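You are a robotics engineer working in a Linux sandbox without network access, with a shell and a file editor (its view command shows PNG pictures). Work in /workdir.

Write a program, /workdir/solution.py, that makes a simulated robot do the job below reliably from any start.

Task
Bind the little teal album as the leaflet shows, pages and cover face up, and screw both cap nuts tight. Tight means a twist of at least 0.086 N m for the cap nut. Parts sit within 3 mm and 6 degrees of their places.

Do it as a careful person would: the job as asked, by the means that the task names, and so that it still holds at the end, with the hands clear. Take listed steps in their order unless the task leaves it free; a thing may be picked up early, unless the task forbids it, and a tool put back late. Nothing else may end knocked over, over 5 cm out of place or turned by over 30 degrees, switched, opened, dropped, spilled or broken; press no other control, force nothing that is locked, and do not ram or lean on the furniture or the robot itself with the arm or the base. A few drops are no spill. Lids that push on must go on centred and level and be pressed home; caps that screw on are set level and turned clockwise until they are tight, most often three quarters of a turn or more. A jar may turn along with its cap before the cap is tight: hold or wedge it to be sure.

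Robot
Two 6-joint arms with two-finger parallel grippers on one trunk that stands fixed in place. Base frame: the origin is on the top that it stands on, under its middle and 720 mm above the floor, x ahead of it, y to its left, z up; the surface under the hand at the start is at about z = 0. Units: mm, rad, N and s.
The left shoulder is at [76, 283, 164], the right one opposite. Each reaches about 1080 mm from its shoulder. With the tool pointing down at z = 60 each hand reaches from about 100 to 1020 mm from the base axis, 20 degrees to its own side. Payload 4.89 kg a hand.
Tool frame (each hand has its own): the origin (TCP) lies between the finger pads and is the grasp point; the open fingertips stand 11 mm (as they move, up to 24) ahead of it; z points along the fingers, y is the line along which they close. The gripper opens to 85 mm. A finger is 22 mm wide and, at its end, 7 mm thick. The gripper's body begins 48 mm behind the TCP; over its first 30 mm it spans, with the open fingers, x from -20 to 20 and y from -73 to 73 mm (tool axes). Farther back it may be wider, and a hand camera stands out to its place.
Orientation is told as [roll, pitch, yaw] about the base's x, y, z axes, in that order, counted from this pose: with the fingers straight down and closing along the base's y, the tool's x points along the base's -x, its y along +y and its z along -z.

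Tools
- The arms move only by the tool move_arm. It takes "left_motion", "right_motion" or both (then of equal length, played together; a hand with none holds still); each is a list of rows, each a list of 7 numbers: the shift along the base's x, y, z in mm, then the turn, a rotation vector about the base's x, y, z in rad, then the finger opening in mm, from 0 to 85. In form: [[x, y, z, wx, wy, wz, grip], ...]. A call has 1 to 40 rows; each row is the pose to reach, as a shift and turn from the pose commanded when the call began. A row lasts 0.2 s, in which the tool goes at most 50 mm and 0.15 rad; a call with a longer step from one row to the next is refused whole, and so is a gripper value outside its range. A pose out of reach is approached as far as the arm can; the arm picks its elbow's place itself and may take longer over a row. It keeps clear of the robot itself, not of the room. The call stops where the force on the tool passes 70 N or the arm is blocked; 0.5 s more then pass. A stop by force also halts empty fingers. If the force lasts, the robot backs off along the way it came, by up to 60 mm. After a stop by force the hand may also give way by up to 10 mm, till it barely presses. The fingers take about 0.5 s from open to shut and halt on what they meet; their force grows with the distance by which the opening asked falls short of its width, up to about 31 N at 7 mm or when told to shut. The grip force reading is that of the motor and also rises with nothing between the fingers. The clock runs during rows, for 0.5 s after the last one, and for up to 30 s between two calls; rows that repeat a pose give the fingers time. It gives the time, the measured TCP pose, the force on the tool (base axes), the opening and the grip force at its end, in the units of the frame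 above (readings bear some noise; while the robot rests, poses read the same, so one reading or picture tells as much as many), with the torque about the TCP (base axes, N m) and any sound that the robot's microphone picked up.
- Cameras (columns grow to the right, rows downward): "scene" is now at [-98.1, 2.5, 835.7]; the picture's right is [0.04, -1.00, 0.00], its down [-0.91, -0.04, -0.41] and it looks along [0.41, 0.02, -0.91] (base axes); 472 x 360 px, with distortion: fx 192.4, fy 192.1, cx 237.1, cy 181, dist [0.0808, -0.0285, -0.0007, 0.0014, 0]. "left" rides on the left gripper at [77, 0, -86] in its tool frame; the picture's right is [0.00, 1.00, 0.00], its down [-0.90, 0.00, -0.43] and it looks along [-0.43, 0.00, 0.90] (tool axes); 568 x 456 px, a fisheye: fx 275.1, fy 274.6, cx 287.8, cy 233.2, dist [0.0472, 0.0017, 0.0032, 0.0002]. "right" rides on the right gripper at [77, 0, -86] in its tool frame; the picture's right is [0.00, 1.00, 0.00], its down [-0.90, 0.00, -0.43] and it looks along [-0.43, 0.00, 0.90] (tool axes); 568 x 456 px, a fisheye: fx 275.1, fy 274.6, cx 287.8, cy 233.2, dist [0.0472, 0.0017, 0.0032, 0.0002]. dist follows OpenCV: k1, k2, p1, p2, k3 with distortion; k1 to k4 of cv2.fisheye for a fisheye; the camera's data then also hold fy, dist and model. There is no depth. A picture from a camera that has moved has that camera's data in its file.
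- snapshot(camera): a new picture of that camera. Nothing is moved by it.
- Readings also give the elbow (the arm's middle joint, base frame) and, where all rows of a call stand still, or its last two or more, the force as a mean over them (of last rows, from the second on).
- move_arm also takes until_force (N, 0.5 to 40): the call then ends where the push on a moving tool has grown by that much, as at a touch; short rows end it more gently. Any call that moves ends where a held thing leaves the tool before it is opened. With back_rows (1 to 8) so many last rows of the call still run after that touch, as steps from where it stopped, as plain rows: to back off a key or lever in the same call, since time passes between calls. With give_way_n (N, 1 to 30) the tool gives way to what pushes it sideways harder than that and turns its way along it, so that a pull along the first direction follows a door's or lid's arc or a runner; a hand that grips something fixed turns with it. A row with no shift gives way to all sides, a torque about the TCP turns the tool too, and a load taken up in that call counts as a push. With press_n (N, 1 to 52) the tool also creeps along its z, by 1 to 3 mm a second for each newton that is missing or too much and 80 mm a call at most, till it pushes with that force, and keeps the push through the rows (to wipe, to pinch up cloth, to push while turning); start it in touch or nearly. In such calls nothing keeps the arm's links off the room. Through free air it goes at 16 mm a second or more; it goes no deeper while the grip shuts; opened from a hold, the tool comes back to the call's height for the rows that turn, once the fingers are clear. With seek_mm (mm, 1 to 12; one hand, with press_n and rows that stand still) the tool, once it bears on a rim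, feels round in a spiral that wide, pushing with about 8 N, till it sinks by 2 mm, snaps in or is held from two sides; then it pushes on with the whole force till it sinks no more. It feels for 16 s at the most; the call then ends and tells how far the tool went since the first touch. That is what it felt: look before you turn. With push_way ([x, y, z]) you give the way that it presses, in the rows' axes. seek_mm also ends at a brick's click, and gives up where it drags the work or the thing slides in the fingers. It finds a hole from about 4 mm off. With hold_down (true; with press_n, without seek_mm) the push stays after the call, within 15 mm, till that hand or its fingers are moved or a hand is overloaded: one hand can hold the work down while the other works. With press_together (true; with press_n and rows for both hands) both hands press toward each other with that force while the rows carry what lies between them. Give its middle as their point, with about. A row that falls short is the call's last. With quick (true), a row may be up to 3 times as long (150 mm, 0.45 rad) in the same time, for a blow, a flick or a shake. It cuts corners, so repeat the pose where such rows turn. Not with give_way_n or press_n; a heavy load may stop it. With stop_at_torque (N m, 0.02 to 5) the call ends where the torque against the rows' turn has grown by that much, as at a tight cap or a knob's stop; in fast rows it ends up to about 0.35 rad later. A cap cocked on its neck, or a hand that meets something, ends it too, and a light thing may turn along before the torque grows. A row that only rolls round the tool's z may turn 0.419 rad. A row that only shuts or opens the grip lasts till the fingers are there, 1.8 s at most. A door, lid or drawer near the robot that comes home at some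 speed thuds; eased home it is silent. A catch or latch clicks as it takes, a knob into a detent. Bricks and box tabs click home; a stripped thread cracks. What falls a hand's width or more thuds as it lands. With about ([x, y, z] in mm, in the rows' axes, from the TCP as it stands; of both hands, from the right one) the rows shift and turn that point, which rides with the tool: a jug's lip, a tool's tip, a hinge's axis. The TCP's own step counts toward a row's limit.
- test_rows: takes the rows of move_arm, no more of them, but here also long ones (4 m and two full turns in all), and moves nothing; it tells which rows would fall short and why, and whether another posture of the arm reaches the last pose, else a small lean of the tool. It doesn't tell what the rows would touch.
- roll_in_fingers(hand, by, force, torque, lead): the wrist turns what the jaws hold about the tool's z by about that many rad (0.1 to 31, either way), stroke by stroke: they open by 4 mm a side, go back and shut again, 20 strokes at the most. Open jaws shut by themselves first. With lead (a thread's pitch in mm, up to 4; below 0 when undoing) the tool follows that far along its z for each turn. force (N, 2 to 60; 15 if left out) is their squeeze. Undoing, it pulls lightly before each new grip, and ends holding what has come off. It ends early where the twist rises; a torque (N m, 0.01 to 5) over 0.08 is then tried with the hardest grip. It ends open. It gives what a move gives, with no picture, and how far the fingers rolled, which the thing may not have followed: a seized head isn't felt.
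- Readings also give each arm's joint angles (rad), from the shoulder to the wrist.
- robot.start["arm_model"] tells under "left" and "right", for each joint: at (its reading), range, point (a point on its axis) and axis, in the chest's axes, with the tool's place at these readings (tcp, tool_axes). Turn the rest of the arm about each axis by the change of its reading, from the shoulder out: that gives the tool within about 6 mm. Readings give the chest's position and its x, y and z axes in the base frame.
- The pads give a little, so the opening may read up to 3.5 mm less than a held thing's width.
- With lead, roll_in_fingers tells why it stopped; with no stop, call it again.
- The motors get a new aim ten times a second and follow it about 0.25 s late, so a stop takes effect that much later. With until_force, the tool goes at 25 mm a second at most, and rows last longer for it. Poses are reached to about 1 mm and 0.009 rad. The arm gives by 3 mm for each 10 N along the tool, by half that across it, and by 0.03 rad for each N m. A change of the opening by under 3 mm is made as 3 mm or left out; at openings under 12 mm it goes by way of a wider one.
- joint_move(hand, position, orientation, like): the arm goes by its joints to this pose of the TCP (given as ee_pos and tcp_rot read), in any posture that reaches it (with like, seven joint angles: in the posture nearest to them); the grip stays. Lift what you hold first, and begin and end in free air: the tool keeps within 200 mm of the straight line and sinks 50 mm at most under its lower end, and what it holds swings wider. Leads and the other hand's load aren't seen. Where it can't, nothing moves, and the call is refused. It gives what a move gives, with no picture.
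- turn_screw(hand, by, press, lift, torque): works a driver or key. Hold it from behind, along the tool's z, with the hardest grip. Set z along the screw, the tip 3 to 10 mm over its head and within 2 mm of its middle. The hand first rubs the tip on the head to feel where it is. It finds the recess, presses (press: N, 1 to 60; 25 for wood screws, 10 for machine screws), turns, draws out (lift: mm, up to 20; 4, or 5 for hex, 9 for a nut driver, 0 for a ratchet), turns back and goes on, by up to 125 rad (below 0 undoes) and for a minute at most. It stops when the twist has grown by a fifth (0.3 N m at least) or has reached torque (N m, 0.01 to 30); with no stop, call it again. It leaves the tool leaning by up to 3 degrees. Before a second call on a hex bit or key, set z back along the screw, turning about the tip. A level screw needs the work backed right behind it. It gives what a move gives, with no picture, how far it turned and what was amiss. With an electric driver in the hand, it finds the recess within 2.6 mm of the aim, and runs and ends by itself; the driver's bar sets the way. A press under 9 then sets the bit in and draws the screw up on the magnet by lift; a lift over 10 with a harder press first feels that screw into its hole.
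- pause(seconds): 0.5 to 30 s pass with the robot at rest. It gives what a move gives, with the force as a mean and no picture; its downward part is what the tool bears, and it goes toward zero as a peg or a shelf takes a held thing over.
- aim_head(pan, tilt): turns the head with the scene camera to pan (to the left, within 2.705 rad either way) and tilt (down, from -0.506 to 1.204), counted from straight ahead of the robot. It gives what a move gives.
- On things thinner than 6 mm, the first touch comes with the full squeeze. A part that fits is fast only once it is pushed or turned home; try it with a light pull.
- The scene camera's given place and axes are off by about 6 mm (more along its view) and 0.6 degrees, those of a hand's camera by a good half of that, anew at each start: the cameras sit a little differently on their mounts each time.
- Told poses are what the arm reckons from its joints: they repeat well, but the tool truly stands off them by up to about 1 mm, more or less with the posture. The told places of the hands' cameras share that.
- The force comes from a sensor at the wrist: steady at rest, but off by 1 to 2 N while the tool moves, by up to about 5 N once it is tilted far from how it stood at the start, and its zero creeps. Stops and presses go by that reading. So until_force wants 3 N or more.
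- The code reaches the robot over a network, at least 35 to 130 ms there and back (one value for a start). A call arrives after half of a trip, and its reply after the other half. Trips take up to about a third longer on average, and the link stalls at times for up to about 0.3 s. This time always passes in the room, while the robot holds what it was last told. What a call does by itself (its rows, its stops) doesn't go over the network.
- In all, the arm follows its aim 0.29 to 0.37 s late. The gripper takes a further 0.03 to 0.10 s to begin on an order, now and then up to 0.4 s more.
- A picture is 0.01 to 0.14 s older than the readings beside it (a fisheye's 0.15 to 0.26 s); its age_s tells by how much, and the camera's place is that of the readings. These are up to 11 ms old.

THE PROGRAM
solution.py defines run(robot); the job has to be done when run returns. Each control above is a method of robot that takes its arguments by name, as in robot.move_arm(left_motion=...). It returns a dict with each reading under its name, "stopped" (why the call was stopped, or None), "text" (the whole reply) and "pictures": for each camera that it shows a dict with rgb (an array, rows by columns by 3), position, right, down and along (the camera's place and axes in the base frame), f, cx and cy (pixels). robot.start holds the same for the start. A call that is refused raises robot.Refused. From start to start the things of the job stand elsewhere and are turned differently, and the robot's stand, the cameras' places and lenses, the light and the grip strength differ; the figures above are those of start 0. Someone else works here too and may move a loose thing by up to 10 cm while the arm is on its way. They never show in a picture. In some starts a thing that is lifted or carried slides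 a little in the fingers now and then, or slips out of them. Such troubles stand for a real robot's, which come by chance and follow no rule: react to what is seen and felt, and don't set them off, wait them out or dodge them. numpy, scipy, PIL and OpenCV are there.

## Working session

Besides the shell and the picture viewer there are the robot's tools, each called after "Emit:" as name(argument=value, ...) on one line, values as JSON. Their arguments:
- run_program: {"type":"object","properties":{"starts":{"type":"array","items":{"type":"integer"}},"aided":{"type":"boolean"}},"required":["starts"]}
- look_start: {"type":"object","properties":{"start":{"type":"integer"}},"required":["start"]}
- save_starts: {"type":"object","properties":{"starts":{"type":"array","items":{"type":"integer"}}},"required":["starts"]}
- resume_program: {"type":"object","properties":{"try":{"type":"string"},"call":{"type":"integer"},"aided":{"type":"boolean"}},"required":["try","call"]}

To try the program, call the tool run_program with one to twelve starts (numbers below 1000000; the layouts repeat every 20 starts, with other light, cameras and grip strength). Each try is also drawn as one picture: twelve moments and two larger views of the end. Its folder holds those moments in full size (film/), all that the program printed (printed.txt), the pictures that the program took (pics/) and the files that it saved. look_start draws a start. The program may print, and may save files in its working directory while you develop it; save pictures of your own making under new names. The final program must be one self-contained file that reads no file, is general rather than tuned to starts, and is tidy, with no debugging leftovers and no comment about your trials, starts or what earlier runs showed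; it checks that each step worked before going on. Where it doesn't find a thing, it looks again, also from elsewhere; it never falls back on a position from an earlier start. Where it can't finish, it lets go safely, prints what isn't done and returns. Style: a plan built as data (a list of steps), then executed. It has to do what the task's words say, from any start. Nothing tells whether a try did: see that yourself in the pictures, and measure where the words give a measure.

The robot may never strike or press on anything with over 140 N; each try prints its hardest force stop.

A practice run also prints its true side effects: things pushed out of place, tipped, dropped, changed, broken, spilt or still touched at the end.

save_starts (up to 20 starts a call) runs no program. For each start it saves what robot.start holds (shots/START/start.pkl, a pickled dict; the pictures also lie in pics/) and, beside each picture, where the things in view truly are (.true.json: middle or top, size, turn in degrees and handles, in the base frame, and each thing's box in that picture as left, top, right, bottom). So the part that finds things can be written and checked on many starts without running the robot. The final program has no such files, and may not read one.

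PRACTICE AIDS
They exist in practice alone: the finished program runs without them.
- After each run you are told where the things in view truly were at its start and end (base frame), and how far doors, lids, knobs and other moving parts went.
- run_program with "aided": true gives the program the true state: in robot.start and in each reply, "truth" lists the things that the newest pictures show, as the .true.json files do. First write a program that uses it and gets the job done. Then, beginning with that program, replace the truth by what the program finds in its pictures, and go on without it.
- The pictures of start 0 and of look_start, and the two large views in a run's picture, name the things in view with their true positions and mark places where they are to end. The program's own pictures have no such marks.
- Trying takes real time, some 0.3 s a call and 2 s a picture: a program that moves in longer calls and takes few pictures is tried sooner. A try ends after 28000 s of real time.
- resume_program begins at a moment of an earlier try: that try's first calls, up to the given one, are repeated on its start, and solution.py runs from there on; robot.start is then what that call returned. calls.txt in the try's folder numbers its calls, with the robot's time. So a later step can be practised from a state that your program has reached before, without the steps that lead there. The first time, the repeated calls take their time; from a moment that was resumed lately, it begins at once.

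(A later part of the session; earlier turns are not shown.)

Emit:
run_program(starts=[120,121,122,123,124,125,126,127,128,129])

```text
start 120: the program ran to its end; ended at 843 s after 341 calls; force stops 0; side effects: none; picture: runs/053_start120/film.png
truly, at the start (base frame, mm): yellow album page middle [367.0, -147.0, 18.0], turned -105.0 degrees; spacer strip middle [183.0, 208.0, 8.0], turned -17.0 degrees; pink album page middle [277.0, 348.0, 15.0], turned -122.0 degrees; spacer strip middle [264.0, -298.0, 21.0], turned 171.0 degrees; cream album page middle [339.0, 183.0, 15.0], turned 139.0 degrees; front cover middle [240.0, -345.0, 18.0], turned -88.0 degrees; cap nut middle [398.0, -250.0, 12.0], turned 81.0 degrees; cap nut middle [252.0, -133.0, 12.0], turned -104.0 degrees; iron heat dial middle [770.0, 95.0, 238.0], turned to 0.0 degrees (shut 0.0, open 270.0); iron middle [770.0, 110.0, 235.0], turned -90.0 degrees; album leaflet middle [520.0, -15.0, 133.0], turned -90.0 degrees; quilt square middle [768.0, -332.0, 160.0], its own corners [[923.0, -160.0, 160.0], [619.0, -178.0, 163.0], [624.0, -484.0, 161.0], [927.0, -468.0, 167.0]], 100% lying open; ironing board middle [770.0, -300.0, -281.0], turned -90.0 degrees; album project board middle [290.0, -15.0, 8.0], turned -90.0 degrees
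truly, at the end (base frame, mm): yellow album page middle [250.0, -15.0, 12.0], turned -91.0 degrees; pink album page middle [250.0, -15.0, 17.0], turned -91.0 degrees; front cover middle [250.0, -15.0, 23.0], turned -91.0 degrees; cap nut middle [270.0, -55.0, 30.0], turned 79.0 degrees; cap nut middle [270.0, 25.0, 30.0], turned -121.0 degrees; quilt square middle [768.0, -332.0, 160.0], its own corners [[923.0, -160.0, 160.0], [619.0, -178.0, 163.0], [624.0, -484.0, 161.0], [927.0, -468.0, 167.0]], 100% lying open
truly, parts that move: iron heat dial turns from 0 (shut) to 270 (open) degrees: 0 at the start, 0 to 0 on the way, 0 at the end
Setback: the yellow page has moved
The album is bound.

start 121: the program ran to its end; ended at 907 s after 377 calls; force stops 0; side effects: none; picture: runs/053_start121/film.png
truly, at the start (base frame, mm): yellow album page middle [369.0, -243.0, 15.0], turned 133.0 degrees; spacer strip middle [319.0, 64.0, 8.0], turned -39.0 degrees; pink album page middle [424.0, 289.0, 14.0], turned 167.0 degrees; spacer strip middle [216.0, -206.0, 7.0], turned -61.0 degrees; cream album page middle [359.0, 152.0, 15.0], turned 136.0 degrees; front cover middle [290.0, -395.0, 18.0], turned -88.0 degrees; cap nut middle [209.0, -158.0, 6.0], turned -73.0 degrees; cap nut middle [346.0, -441.0, 12.0], turned 152.0 degrees; quilt square middle [818.0, -382.0, 160.0], its own corners [[973.0, -210.0, 160.0], [669.0, -228.0, 163.0], [674.0, -534.0, 161.0], [977.0, -518.0, 167.0]], 100% lying open; album leaflet middle [570.0, -65.0, 133.0], turned -90.0 degrees; ironing board middle [820.0, -350.0, -281.0], turned -90.0 degrees; iron heat dial middle [820.0, 45.0, 238.0], turned to 0.0 degrees (shut 0.0, open 270.0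); iron middle [820.0, 60.0, 235.0], turned -90.0 degrees; album project board middle [340.0, -65.0, 8.0], turned -90.0 degrees; back cover middle [300.0, -65.0, 20.0], turned -90.0 degrees
truly, at the end (base frame, mm): yellow album page middle [299.0, -65.0, 11.0], turned -90.0 degrees; pink album page middle [300.0, -66.0, 17.0], turned -89.0 degrees; front cover middle [299.0, -65.0, 23.0], turned -90.0 degrees; cap nut middle [320.0, -106.0, 30.0], turned 168.0 degrees; cap nut middle [319.0, -26.0, 30.0], turned -160.0 degrees; album leaflet middle [570.0, -65.0, 133.0], turned -90.0 degrees
truly, parts that move: iron heat dial turns from 0 (shut) to 270 (open) degrees: 0 at the start, 0 to 0 on the way, 0 at the end
Setback: the cream page sits askew in the fingers
Setback: the cap nut has to be stood level first
The album is bound.

start 122: the program ran to its end; ended at 826 s after 334 calls; force stops 0; side effects: none; picture: runs/053_start122/film.png
truly, at the start (base frame, mm): yellow album page middle [407.0, -160.0, 16.0], turned -93.0 degrees; spacer strip middle [311.0, 63.0, 16.0], turned -167.0 degrees; pink album page middle [362.0, 199.0, 15.0], turned -162.0 degrees; spacer strip middle [246.0, -288.0, 8.0], turned 155.0 degrees; cream album page middle [402.0, 4.0, 13.0], turned -108.0 degrees; front cover middle [290.0, -395.0, 18.0], turned -88.0 degrees; quilt square middle [818.0, -382.0, 160.0], its own corners [[973.0, -210.0, 160.0], [669.0, -227.0, 163.0], [674.0, -534.0, 161.0], [977.0, -518.0, 167.0]], 100% lying open; ironing board middle [820.0, -350.0, -281.0], turned -90.0 degrees; iron heat dial middle [820.0, 45.0, 238.0], turned to 0.0 degrees (shut 0.0, open 270.0); iron middle [820.0, 60.0, 235.0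], turned -90.0 degrees; album leaflet middle [570.0, -65.0, 133.0], turned -90.0 degrees
truly, at the end (base frame, mm): yellow album page middle [300.0, -65.0, 11.0], turned -89.0 degrees; pink album page middle [300.0, -65.0, 17.0], turned -90.0 degrees; front cover middle [300.0, -65.0, 23.0], turned -90.0 degrees; cap nut middle [320.0, -105.0, 30.0], turned -26.0 degrees; cap nut middle [320.0, -25.0, 30.0], turned 169.0 degrees; album leaflet middle [570.0, -65.0, 133.0], turned -90.0 degrees
truly, parts that move: iron heat dial turns from 0 (shut) to 270 (open) degrees: 0 at the start, 0 to 0 on the way, 0 at the end
Setback: the pink page has moved
The album is bound.

start 123: the program ran to its end; ended at 825 s after 319 calls; force stops 0; side effects: none; picture: runs/053_start123/film.png
truly, at the start (base frame, mm): yellow album page middle [351.0, -259.0, 9.0], turned 59.0 degrees; spacer strip middle [300.0, 29.0, 8.0], turned -174.0 degrees; pink album page middle [364.0, 369.0, 11.0], turned 160.0 degrees; spacer strip middle [415.0, -354.0, 15.0], turned -175.0 degrees; cream album page middle [349.0, 100.0, 13.0], turned 145.0 degrees; front cover middle [290.0, -395.0, 18.0], turned -88.0 degrees; cap nut middle [224.0, -14.0, 12.0], turned -30.0 degrees; cap nut middle [455.0, -451.0, 12.0], turned 162.0 degrees; album leaflet middle [570.0, -65.0, 133.0], turned -90.0 degrees; quilt square middle [818.0, -382.0, 160.0], its own corners [[973.0, -210.0, 160.0], [669.0, -228.0, 163.0], [674.0, -534.0, 161.0], [977.0, -518.0, 167.0]], 100% lying open; ironing board middle [820.0, -350.0, -281.0], turned -90.0 degrees; iron heat dial middle [820.0, 45.0, 238.0], turned to 0.0 degrees (shut 0.0, open 270.0); iron middle [820.0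, 60.0, 235.0], turned -90.0 degrees; album project board middle [340.0, -65.0, 8.0], turned -90.0 degrees
truly, at the end (base frame, mm): yellow album page middle [300.0, -65.0, 11.0], turned -90.0 degrees; pink album page middle [300.0, -65.0, 17.0], turned -90.0 degrees; front cover middle [300.0, -65.0, 23.0], turned -90.0 degrees; cap nut middle [319.0, -25.0, 30.0], turned -67.0 degrees; cap nut middle [320.0, -105.0, 30.0], turned -167.0 degrees; album leaflet middle [570.0, -65.0, 133.0], turned -90.0 degrees
truly, parts that move: iron heat dial turns from 0 (shut) to 270 (open) degrees: 0 at the start, 0 to 0 on the way, 0 at the end
The album is bound.

start 124: the program ran to its end; ended at 1018 s after 442 calls; force stops 0; side effects: none; picture: runs/053_start124/film.png
truly, at the start (base frame, mm): yellow album page middle [340.0, -224.0, 14.0], turned 118.0 degrees; spacer strip middle [214.0, -25.0, 6.0], turned 73.0 degrees; pink album page middle [356.0, 285.0, 15.0], turned 41.0 degrees; spacer strip middle [285.0, -262.0, 8.0], turned 107.0 degrees; cream album page middle [350.0, 115.0, 13.0], turned 71.0 degrees; front cover middle [290.0, -395.0, 18.0], turned -88.0 degrees; cap nut middle [248.0, -237.0, 12.0], turned -42.0 degrees; cap nut middle [222.0, -163.0, 12.0], turned 87.0 degrees; quilt square middle [818.0, -382.0, 160.0], its own corners [[973.0, -210.0, 160.0], [669.0, -227.0, 163.0], [674.0, -534.0, 161.0], [977.0, -518.0, 167.0]], 100% lying open; ironing board middle [820.0, -350.0, -281.0], turned -90.0 degrees; iron heat dial middle [820.0, 45.0, 238.0], turned to 0.0 degrees (shut 0.0, open 270.0); iron middle [820.0, 60.0, 235.0], turned -90.0 degrees; album leaflet middle [570.0, -65.0, 133.0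], turned -90.0 degrees
truly, at the end (base frame, mm): yellow album page middle [300.0, -65.0, 11.0], turned -90.0 degrees; pink album page middle [301.0, -65.0, 17.0], turned -89.0 degrees; front cover middle [299.0, -65.0, 23.0], turned -90.0 degrees; cap nut middle [320.0, -25.0, 30.0], turned -46.0 degrees; cap nut middle [320.0, -105.0, 30.0], turned 55.0 degrees; album leaflet middle [570.0, -65.0, 133.0], turned -90.0 degrees
truly, parts that move: iron heat dial turns from 0 (shut) to 270 (open) degrees: 0 at the start, 0 to 0 on the way, 0 at the end
Setback: the right hand was stopped: stopped in row 4 (right hand): the held thing left the tool; the commanded pose is now the measured one
Setback: the yellow page slipped out of the fingers
Setback: the pink page has slid in the fingers
Setback: the right hand was stopped: stopped in row 7 (right hand): the held thing left the tool; the commanded pose is now the measured one
Setback: the left hand was stopped: stopped in row 13 (left hand): the held thing left the tool; the commanded pose is now the measured one
The album is bound.

start 125: the program ran to its end; ended at 875 s after 371 calls; force stops 0; side effects: none; picture: runs/053_start125/film.png
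truly, at the start (base frame, mm): yellow album page middle [409.0, -210.0, 16.0], turned -80.0 degrees; spacer strip middle [224.0, 64.0, 8.0], turned -27.0 degrees; pink album page middle [339.0, 293.0, 15.0], turned 71.0 degrees; spacer strip middle [310.0, -310.0, 17.0], turned 66.0 degrees; cream album page middle [350.0, 133.0, 14.0], turned 58.0 degrees; front cover middle [290.0, -395.0, 18.0], turned -88.0 degrees; cap nut middle [318.0, -251.0, 12.0], turned 58.0 degrees; cap nut middle [428.0, -379.0, 12.0], turned -35.0 degrees; album leaflet middle [570.0, -65.0, 133.0], turned -90.0 degrees; iron heat dial middle [820.0, 45.0, 238.0], turned to 0.0 degrees (shut 0.0, open 270.0); iron middle [820.0, 60.0, 235.0], turned -90.0 degrees; album project board middle [340.0, -65.0, 8.0], turned -90.0 degrees; quilt square middle [818.0, -382.0, 160.0], its own corners [[973.0, -210.0, 160.0], [669.0, -228.0, 163.0], [674.0, -534.0, 161.0], [977.0, -518.0, 167.0]], 100% lying open; back cover middle [300.0, -65.0, 20.0], turned -90.0 degrees; ironing board middle [820.0, -350.0, -281.0], turned -90.0 degrees
truly, at the end (base frame, mm): yellow album page middle [300.0, -66.0, 11.0], turned -90.0 degrees; pink album page middle [300.0, -66.0, 17.0], turned -90.0 degrees; front cover middle [299.0, -66.0, 23.0], turned -90.0 degrees; cap nut middle [320.0, -106.0, 30.0], turned 60.0 degrees; cap nut middle [320.0, -26.0, 30.0], turned 2.0 degrees; album leaflet middle [570.0, -65.0, 133.0], turned -90.0 degrees
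truly, parts that move: iron heat dial turns from 0 (shut) to 270 (open) degrees: 0 at the start, 0 to 0 on the way, 0 at the end
Setback: the left hand was stopped: stopped in row 17 (left hand): the held thing left the tool; the commanded pose is now the measured one
The album is bound.

start 126: the program ran to its end; ended at 857 s after 498 calls; force stops 0; side effects: none; picture: runs/053_start126/film.png
truly, at the start (base frame, mm): yellow album page middle [395.0, -235.0, 19.0], turned -92.0 degrees; spacer strip middle [404.0, 357.0, 13.0], turned -97.0 degrees; pink album page middle [464.0, 214.0, 11.0], turned -178.0 degrees; spacer strip middle [270.0, -235.0, 8.0], turned 163.0 degrees; cream album page middle [375.0, 98.0, 17.0], turned 101.0 degrees; front cover middle [290.0, -395.0, 18.0], turned -88.0 degrees; cap nut middle [291.0, 115.0, 12.0], turned 30.0 degrees; cap nut middle [395.0, -371.0, 12.0], turned -81.0 degrees; album leaflet middle [570.0, -65.0, 133.0], turned -90.0 degrees; iron heat dial middle [820.0, 45.0, 238.0], turned to 0.0 degrees (shut 0.0, open 270.0); quilt square middle [818.0, -382.0, 160.0], its own corners [[973.0, -210.0, 160.0], [669.0, -228.0, 163.0], [674.0, -534.0, 161.0], [977.0, -518.0, 167.0]], 100% lying open; iron middle [820.0, 60.0, 235.0], turned -90.0 degrees; album project board middle [340.0, -65.0, 8.0], turned -90.0 degrees; ironing board middle [820.0, -350.0, -281.0], turned -90.0 degrees; back cover middle [300.0, -65.0, 20.0], turned -90.0 degrees
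truly, at the end (base frame, mm): yellow album page middle [297.0, -66.0, 9.0], turned -90.0 degrees; spacer strip middle [403.0, 357.0, 13.0], turned -98.0 degrees; pink album page middle [464.0, 214.0, 11.0], turned -177.0 degrees; spacer strip middle [269.0, -235.0, 8.0], turned 163.0 degrees; cream album page middle [374.0, 98.0, 17.0], turned 101.0 degrees; front cover middle [289.0, -395.0, 18.0], turned -88.0 degrees; cap nut middle [290.0, 115.0, 12.0], turned 30.0 degrees; cap nut middle [394.0, -371.0, 12.0], turned -81.0 degrees; album leaflet middle [570.0, -65.0, 133.0], turned -90.0 degrees
truly, parts that move: iron heat dial turns from 0 (shut) to 270 (open) degrees: 0 at the start, 0 to 0 on the way, 0 at the end
Setback: the right hand was stopped: stopped in row 11 (right hand): the held thing left the tool; the commanded pose is now the measured one
Setback: the yellow page had to be pushed clear first
Setback: the yellow page had to be taken off the album first
Setback: the right hand was stopped: stopped in row 6 (right hand): the held thing left the tool; the commanded pose is now the measured one
Setback: the yellow page had to be pushed clear first
Setback: the yellow page had to be taken off the album first
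Setback: the yellow page did not stay on the posts
Setback: the yellow page had to be pushed clear first
Setback: the yellow page did not stay on the posts
Setback: the yellow page did not stay on the posts
Setback: the yellow page did not stay on the posts
Setback: the yellow page did not stay on the posts
Setback: the yellow page did not stay on the posts
Setback: the yellow page did not stay on the posts
Setback: the yellow page did not stay on the posts
Setback: the yellow page did not stay on the posts
Setback: the yellow page did not stay on the posts
Setback: the yellow page did not stay on the posts
Setback: the yellow page did not stay on the posts
Setback: the yellow page did not stay on the posts
Stopped: the yellow page did not stay on the posts. Not done: thread the yellow page onto the posts; thread the spacer strip onto the posts; thread the pink page onto the posts; thread the spacer strip onto the posts; thread the cream page onto the posts; thread the front cover onto the posts; screw the first cap nut tight; screw the second cap nut tight

start 127: the program ran to its end; ended at 915 s after 367 calls; force stops 0; side effects: none; picture: runs/053_start127/film.png
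truly, at the start (base frame, mm): yellow album page middle [372.0, -252.0, 18.0], turned 48.0 degrees; spacer strip middle [218.0, 126.0, 7.0], turned 26.0 degrees; pink album page middle [451.0, 314.0, 12.0], turned 2.0 degrees; spacer strip middle [430.0, -382.0, 8.0], turned 107.0 degrees; cream album page middle [384.0, 134.0, 13.0], turned 175.0 degrees; front cover middle [290.0, -395.0, 18.0], turned -88.0 degrees; cap nut middle [224.0, 46.0, 12.0], turned 38.0 degrees; cap nut middle [211.0, -224.0, 6.0], turned -56.0 degrees; album leaflet middle [570.0, -65.0, 133.0], turned -90.0 degrees; album project board middle [340.0, -65.0, 8.0], turned -90.0 degrees; back cover middle [300.0, -65.0, 20.0], turned -90.0 degrees; iron heat dial middle [820.0, 45.0, 238.0], turned to 0.0 degrees (shut 0.0, open 270.0); quilt square middle [818.0, -382.0, 160.0], its own corners [[973.0, -210.0, 160.0], [669.0, -228.0, 163.0], [674.0, -534.0, 161.0], [977.0, -518.0, 167.0]], 100% lying open; iron middle [820.0, 60.0, 235.0], turned -90.0 degrees; ironing board middle [820.0, -350.0, -281.0], turned -90.0 degrees
truly, at the end (base frame, mm): yellow album page middle [300.0, -65.0, 11.0], turned -90.0 degrees; pink album page middle [300.0, -65.0, 17.0], turned -90.0 degrees; front cover middle [300.0, -65.0, 23.0], turned -90.0 degrees; cap nut middle [319.0, -25.0, 30.0], turned -7.0 degrees; cap nut middle [320.0, -105.0, 30.0], turned -153.0 degrees; album leaflet middle [570.0, -65.0, 133.0], turned -90.0 degrees
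truly, parts that move: iron heat dial turns from 0 (shut) to 270 (open) degrees: 0 at the start, 0 to 0 on the way, 0 at the end
Setback: the cap nut has to be stood level first
The album is bound.

start 128: the program ran to its end; ended at 886 s after 356 calls; force stops 0; side effects: none; picture: runs/053_start128/film.png
truly, at the start (base frame, mm): yellow album page middle [350.0, -283.0, 16.0], turned 132.0 degrees; spacer strip middle [314.0, 141.0, 8.0], turned 95.0 degrees; pink album page middle [446.0, 335.0, 13.0], turned -31.0 degrees; spacer strip middle [318.0, -472.0, 18.0], turned 82.0 degrees; cream album page middle [395.0, 105.0, 17.0], turned -91.0 degrees; front cover middle [290.0, -395.0, 18.0], turned -88.0 degrees; cap nut middle [469.0, -310.0, 9.0], turned 80.0 degrees; cap nut middle [419.0, -378.0, 12.0], turned 61.0 degrees; album leaflet middle [570.0, -65.0, 133.0], turned -90.0 degrees; iron heat dial middle [820.0, 45.0, 238.0], turned to 0.0 degrees (shut 0.0, open 270.0); iron middle [820.0, 60.0, 235.0], turned -90.0 degrees; quilt square middle [818.0, -382.0, 160.0], its own corners [[973.0, -210.0, 160.0], [669.0, -228.0, 163.0], [674.0, -534.0, 161.0], [977.0, -518.0, 167.0]], 100% lying open; album project board middle [340.0, -65.0, 8.0], turned -90.0 degrees; ironing board middle [820.0, -350.0, -281.0], turned -90.0 degrees; back cover middle [300.0, -65.0, 20.0], turned -90.0 degrees
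truly, at the end (base frame, mm): yellow album page middle [300.0, -65.0, 11.0], turned -90.0 degrees; pink album page middle [300.0, -65.0, 17.0], turned -89.0 degrees; front cover middle [300.0, -65.0, 23.0], turned -90.0 degrees; cap nut middle [320.0, -105.0, 30.0], turned -26.0 degrees; cap nut middle [319.0, -25.0, 30.0], turned 90.0 degrees; album leaflet middle [570.0, -65.0, 133.0], turned -90.0 degrees
truly, parts that move: iron heat dial turns from 0 (shut) to 270 (open) degrees: 0 at the start, 0 to 0 on the way, 0 at the end
Setback: the cap nut has to be stood level first
The album is bound.

start 129: the program ran to its end; ended at 868 s after 355 calls; force stops 0; side effects: none; picture: runs/053_start129/film.png
truly, at the start (base frame, mm): yellow album page middle [386.0, -163.0, 15.0], turned -9.0 degrees; spacer strip middle [439.0, 363.0, 12.0], turned -66.0 degrees; pink album page middle [229.0, 201.0, 9.0], turned 107.0 degrees; spacer strip middle [266.0, -99.0, 8.0], turned 146.0 degrees; cream album page middle [395.0, 205.0, 17.0], turned -91.0 degrees; front cover middle [290.0, -295.0, 18.0], turned -88.0 degrees; cap nut middle [238.0, -114.0, 12.0], turned -167.0 degrees; cap nut middle [230.0, 25.0, 12.0], turned -139.0 degrees; iron heat dial middle [820.0, 145.0, 238.0], turned to 0.0 degrees (shut 0.0, open 270.0); iron middle [820.0, 160.0, 235.0], turned -90.0 degrees; album leaflet middle [570.0, 35.0, 133.0], turned -90.0 degrees; quilt square middle [818.0, -282.0, 160.0], its own corners [[973.0, -110.0, 160.0], [669.0, -128.0, 163.0], [674.0, -434.0, 161.0], [977.0, -418.0, 167.0]], 100% lying open; ironing board middle [820.0, -250.0, -281.0], turned -90.0 degrees; album project board middle [340.0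, 35.0, 8.0], turned -90.0 degrees; back cover middle [300.0, 35.0, 20.0], turned -90.0 degrees
truly, at the end (base frame, mm): yellow album page middle [300.0, 35.0, 11.0], turned -90.0 degrees; pink album page middle [300.0, 35.0, 17.0], turned -90.0 degrees; front cover middle [299.0, 34.0, 23.0], turned -90.0 degrees; cap nut middle [320.0, -5.0, 30.0], turned 161.0 degrees; cap nut middle [319.0, 75.0, 30.0], turned -176.0 degrees
truly, parts that move: iron heat dial turns from 0 (shut) to 270 (open) degrees: 0 at the start, 0 to 0 on the way, 0 at the end
The album is bound.
```

```bash
cd /workdir; ls runs/053_start126; cat runs/053_start126/printed.txt; wc -l runs/053_start126/calls.txt; ls runs/053_start126/film runs/053_start126/pics | head -150
```

```text
calls.txt
film
film.png
pics
printed.txt
solution.py
Setback: the right hand was stopped: stopped in row 11 (right hand): the held thing left the tool; the commanded pose is now the measured one
Setback: the yellow page had to be pushed clear first
Setback: the yellow page had to be taken off the album first
Setback: the right hand was stopped: stopped in row 6 (right hand): the held thing left the tool; the commanded pose is now the measured one
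Setback: the yellow page had to be pushed clear first
Setback: the yellow page had to be taken off the album first
Setback: the yellow page did not stay on the posts
Setback: the yellow page had to be pushed clear first
Setback: the yellow page did not stay on the posts
Setback: the yellow page did not stay on the posts
Setback: the yellow page did not stay on the posts
Setback: the yellow page did not stay on the posts
Setback: the yellow page did not stay on the posts
Setback: the yellow page did not stay on the posts
Setback: the yellow page did not stay on the posts
Setback: the yellow page did not stay on the posts
Setback: the yellow page did not stay on the posts
Setback: the yellow page did not stay on the posts
Setback: the yellow page did not stay on the posts
Setback: the yellow page did not stay on the posts
Stopped: the yellow page did not stay on the posts. Not done: thread the yellow page onto the posts; thread the spacer strip onto the posts; thread the pink page onto the posts; thread the spacer strip onto the posts; thread the cream page onto the posts; thread the front cover onto the posts; screw the first cap nut tight; screw the second cap nut tight
498 runs/053_start126/calls.txt
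runs/053_start126/film:
00_0s.png
01_23s.png
02_54s.png
03_120s.png
04_169s.png
05_216s.png
06_267s.png
07_334s.png
08_414s.png
09_566s.png
10_701s.png
11_857s.png

runs/053_start126/pics:
000_left.json
000_left.png
000_right.json
000_right.png
000_scene.json
000_scene.png
002_left.json
002_left.png
005_right.json
005_right.png
007_left.json
007_left.png
009_left.json
009_left.png
012_left.json
012_left.png
016_right.json
016_right.png
018_right.json
018_right.png
021_right.json
021_right.png
024_right.json
024_right.png
026_right.json
026_right.png
030_right.json
030_right.png
032_right.json
032_right.png
040_left.json
040_left.png
043_left.json
043_left.png
047_left.json
047_left.png
049_left.json
049_left.png
060_right.json
060_right.png
065_right.json
065_right.png
071_right.json
071_right.png
075_left.json
075_left.png
078_right.json
078_right.png
082_right.json
082_right.png
085_right.json
085_right.png
090_right.json
090_right.png
105_right.json
105_right.png
106_left.json
106_left.png
110_right.json
110_right.png
115_right.json
115_right.png
118_right.json
118_right.png
123_right.json
123_right.png
129_right.json
129_right.png
130_left.json
130_left.png
143_right.json
143_right.png
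147_right.json
147_right.png
151_right.json
151_right.png
156_right.json
156_right.png
163_right.json
163_right.png
166_left.json
166_left.png
169_right.json
169_right.png
172_right.json
172_right.png
176_right.json
176_right.png
179_right.json
179_right.png
182_right.json
182_right.png
185_right.json
185_right.png
190_left.json
190_left.png
193_left.json
193_left.png
196_left.json
196_left.png
201_right.json
201_right.png
216_right.json
216_right.png
217_left.json
217_left.png
220_right.json
220_right.png
224_right.json
224_right.png
227_right.json
227_right.png
233_right.json
233_right.png
239_right.json
239_right.png
240_left.json
240_left.png
252_right.json
252_right.png
257_right.json
257_right.png
260_right.json
260_right.png
265_right.json
265_right.png
270_right.json
270_right.png
273_left.json
273_left.png
274_right.json
274_right.png
277_right.json
277_right.png
279_right.json
```

View /workdir/runs/053_start126/film.png

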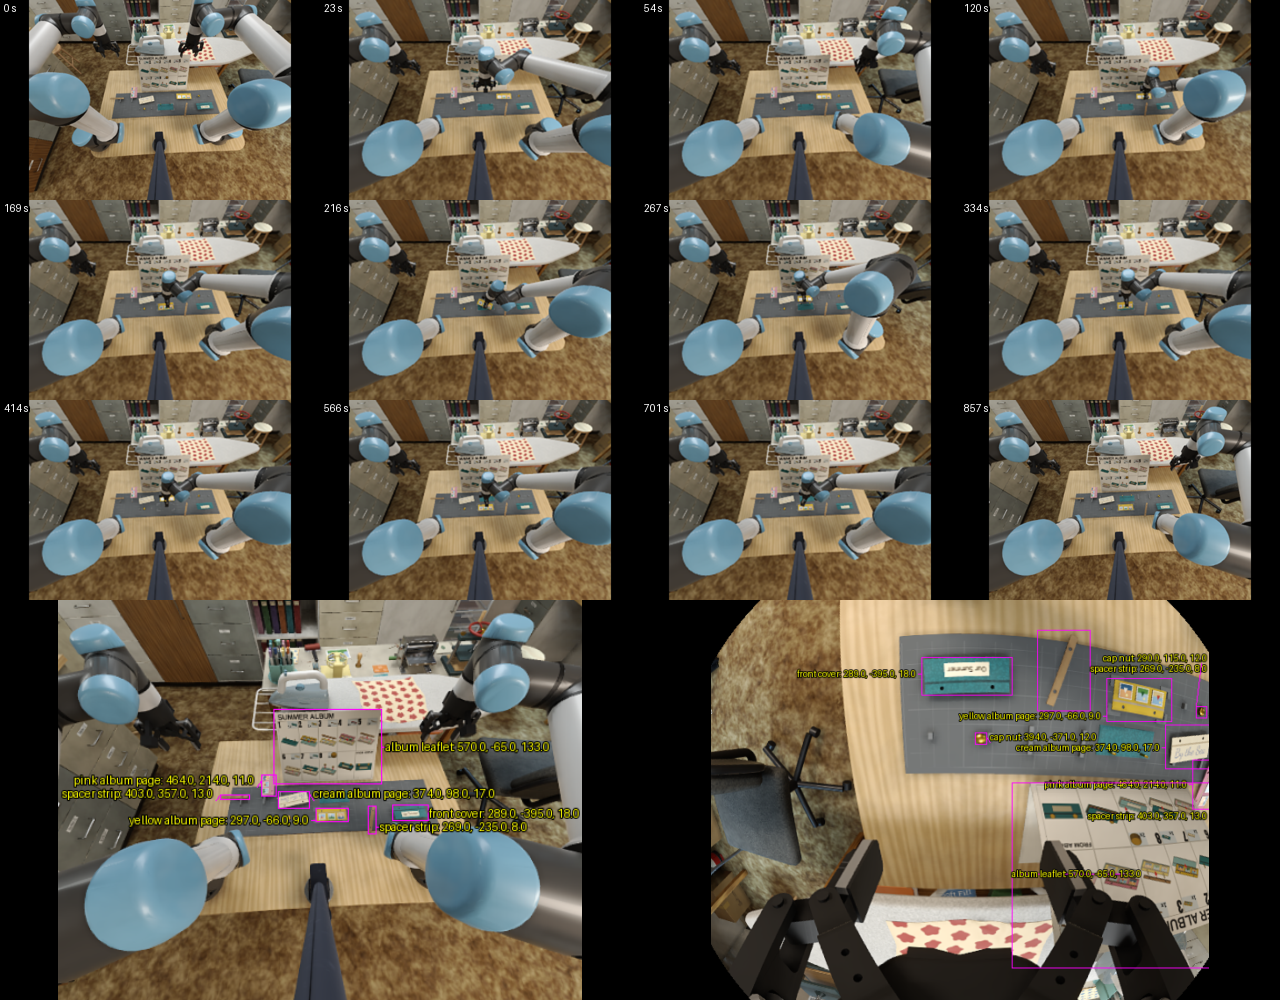

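```bash
cd /workdir; cat dev/off.py; cat dev/ends.py; cat /tmp/v.py; head -60 runs/053_start126/calls.txt | cut -c1-200
```

```text
"""offline helpers"""
import pickle, glob, sys, time, types
import numpy as np, cv2
src = ''.join(open(f).read() for f in sorted(glob.glob('/workdir/src/*.py')))
mod = types.ModuleType('sol'); sys.modules['sol'] = mod
exec(compile(src, 'sol', 'exec'), mod.__dict__)
globals().update({k: v for k, v in mod.__dict__.items() if not k.startswith('__')})
np.set_printoptions(precision=2, suppress=True, linewidth=200)
def mkview(d, eye):
    v = View.__new__(View); v.__dict__.update(d); v.rgb = v.rgb.astype(np.float32); v.eye = eye
    return v
def load(f):
    d = pickle.load(open(f, 'rb'))
    for n in ('left', 'right'):
        eye = Eye(d[n]['mount']); d[n]['eye'] = eye
        for k in ('survey', 'cal'): d[n][k] = [mkview(x, eye) for x in d[n][k]]
        eye.learn_grey(d[n]['survey'])
    return d
def draw(view, parts=(), scale=1, hide=False, crop=None, screens=()):
    im = np.clip(view.rgb, 0, 255).astype(np.uint8)[..., ::-1].copy()
    im = cv2.resize(im, None, fx=scale, fy=scale, interpolation=cv2.INTER_CUBIC)
    allp = []
    for kind, pose in parts:
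        p = outline(kind, pose, view)[0]; s = view.sees(p, screens)
        for q, ok in zip((view.project(p) + 0.5) * scale - 0.5, s):
            if abs(q).max() < 1e4: cv2.circle(im, tuple(int(x * 16) for x in q), 12, (0, 0, 255) if ok else (255, 0, 0), -1, cv2.LINE_AA, 4); allp.append(q)
    if hide:
        for b in view.gripper():
            c = placed(b.pose, grid((-1, 1), (-1, 1), (-1, 1)) * b.half)
            for i in range(8):
                for j in range(i):
                    if bin(i ^ j).count('1') == 1:
                        q = view.project(np.linspace(c[i], c[j], 12)) * scale
                        cv2.polylines(im, [q.astype(np.int32)], False, (0, 255, 0), 1)
    if crop and allp:
        c = np.median(allp, 0).astype(int); w, h = crop
        x0 = int(np.clip(c[0] - w // 2, 0, im.shape[1] - w)); y0 = int(np.clip(c[1] - h // 2, 0, im.shape[0] - h))
        im = im[y0:y0 + h, x0:x0 + w]
    return im[::-1, ::-1] if False else im
def sheet(ims, cols, out):
    H = max(i.shape[0] for i in ims); W = max(i.shape[1] for i in ims)
    M = np.zeros(((len(ims) + cols - 1) // cols * H, cols * W, 3), np.uint8)
    for k, i in enumerate(ims): M[k // cols * H:k // cols * H + i.shape[0], k % cols * W:k % cols * W + i.shape[1]] = i
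    cv2.imwrite(out, M)
def desc(p): return f"{p[:3,3]} hd {np.degrees(heading_of(p)):.2f} lean {np.degrees(lean_to(p[:3,2]))[:2]}"
def load_run(folder):
    d = pickle.load(open(folder + '/meta.pkl', 'rb'))
    eyes = {}
    for n, e in d['eyes'].items():
        eyes[n] = Eye(e['mount']); eyes[n].__dict__.update(e)
    files = sorted((f for f in glob.glob(folder + '/pics/*.png') if not f.split('/')[-1].startswith('000_') and 'scene' not in f), key=lambda f: int(f.split('/')[-1].split('_')[0]))
    import os
    if os.path.exists(folder + '/cases.pkl'):
        skip = {c['n'] + k for k, c in enumerate(pickle.load(open(folder + '/cases.pkl', 'rb')))}
        files = [f for k, f in enumerate(files) if k not in skip]
    V = []; files = files[len(files) - len(d['views']):]
    for x, f in zip(d['views'], files):
        x = dict(x); x['rgb'] = cv2.imread(f)[..., ::-1]; x.pop('grey', None)
        v = mkview(x, eyes[x['hand']]); v.file = f; V.append(v)
    return V, d['extra']
NAMES={BACK:'back cover',FRONT:'front cover',YELLOW:'yellow album page',PINK:'pink album page',CREAM:'cream album page',SPACER:'spacer strip',NUT:'cap nut'}
import sys,glob,cv2,numpy as np
tiles=[]
for r in sorted(glob.glob(f'/workdir/runs/{sys.argv[1]}_*')):
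    p=sorted(glob.glob(r+'/pics/*.png'))
    im=cv2.imread(p[-1]) if p else np.zeros((456,568,3),np.uint8)
    im=cv2.resize(im[40:380,60:520],(380,281))
    cv2.putText(im,r[-3:]+' '+(p[-1].split('/')[-1] if p else ''),(3,18),0,0.55,(0,0,255),2)
    tiles.append(im)
while len(tiles)%4: tiles.append(tiles[0]*0)
cv2.imwrite('/workdir/m.png',np.vstack([np.hstack(tiles[i:i+4]) for i in range(0,len(tiles),4)]))
import sys; sys.path.insert(0,'/workdir/dev')
from off import *
V,_=load_run('/workdir/runs/'+sys.argv[1])
idx=[int(a) for a in sys.argv[2:]]
ims=[cv2.resize(cv2.imread(V[i].file),None,fx=1.3,fy=1.3,interpolation=cv2.INTER_CUBIC) for i in idx]
sheet(ims,2,'/workdir/a.png')
1 2.4 s move_arm
2 2.5 s snapshot
3 5.0 s move_arm
4 5.2 s snapshot
5 7.4 s move_arm
6 7.5 s snapshot
7 9.9 s move_arm
8 10.0 s snapshot
9 12.4 s move_arm
10 12.5 s snapshot
11 16.2 s move_arm
12 18.3 s move_arm
13 18.5 s snapshot
14 20.9 s move_arm
15 21.0 s snapshot
16 23.4 s move_arm
17 23.5 s snapshot
18 31.0 s move_arm
19 31.3 s snapshot
20 33.1 s move_arm
21 33.2 s snapshot
22 38.2 s move_arm
23 40.3 s move_arm
24 40.5 s snapshot
25 42.2 s move_arm
26 42.3 s snapshot
27 44.2 s move_arm
28 46.6 s move_arm
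29 48.2 s move_arm
30 53.5 s move_arm
31 58.3 s move_arm
32 58.4 s snapshot
33 60.2 s move_arm
34 60.3 s snapshot
35 65.3 s move_arm
36 67.5 s move_arm
37 67.6 s snapshot
38 69.4 s move_arm
39 69.5 s snapshot
40 71.3 s move_arm
41 73.7 s move_arm
42 75.3 s move_arm
43 104.2 s test_rows
44 108.4 s move_arm
45 108.5 s test_rows
46 112.9 s move_arm
47 113.0 s snapshot
48 113.3 s test_rows
49 113.5 s test_rows
50 115.4 s move_arm
51 116.8 s move_arm
52 117.0 s snapshot
53 119.8 s move_arm
54 121.6 s move_arm
55 123.6 s move_arm
56 125.7 s move_arm
57 125.8 s snapshot
58 126.0 s test_rows
59 128.7 s move_arm
60 128.8 s snapshot
```

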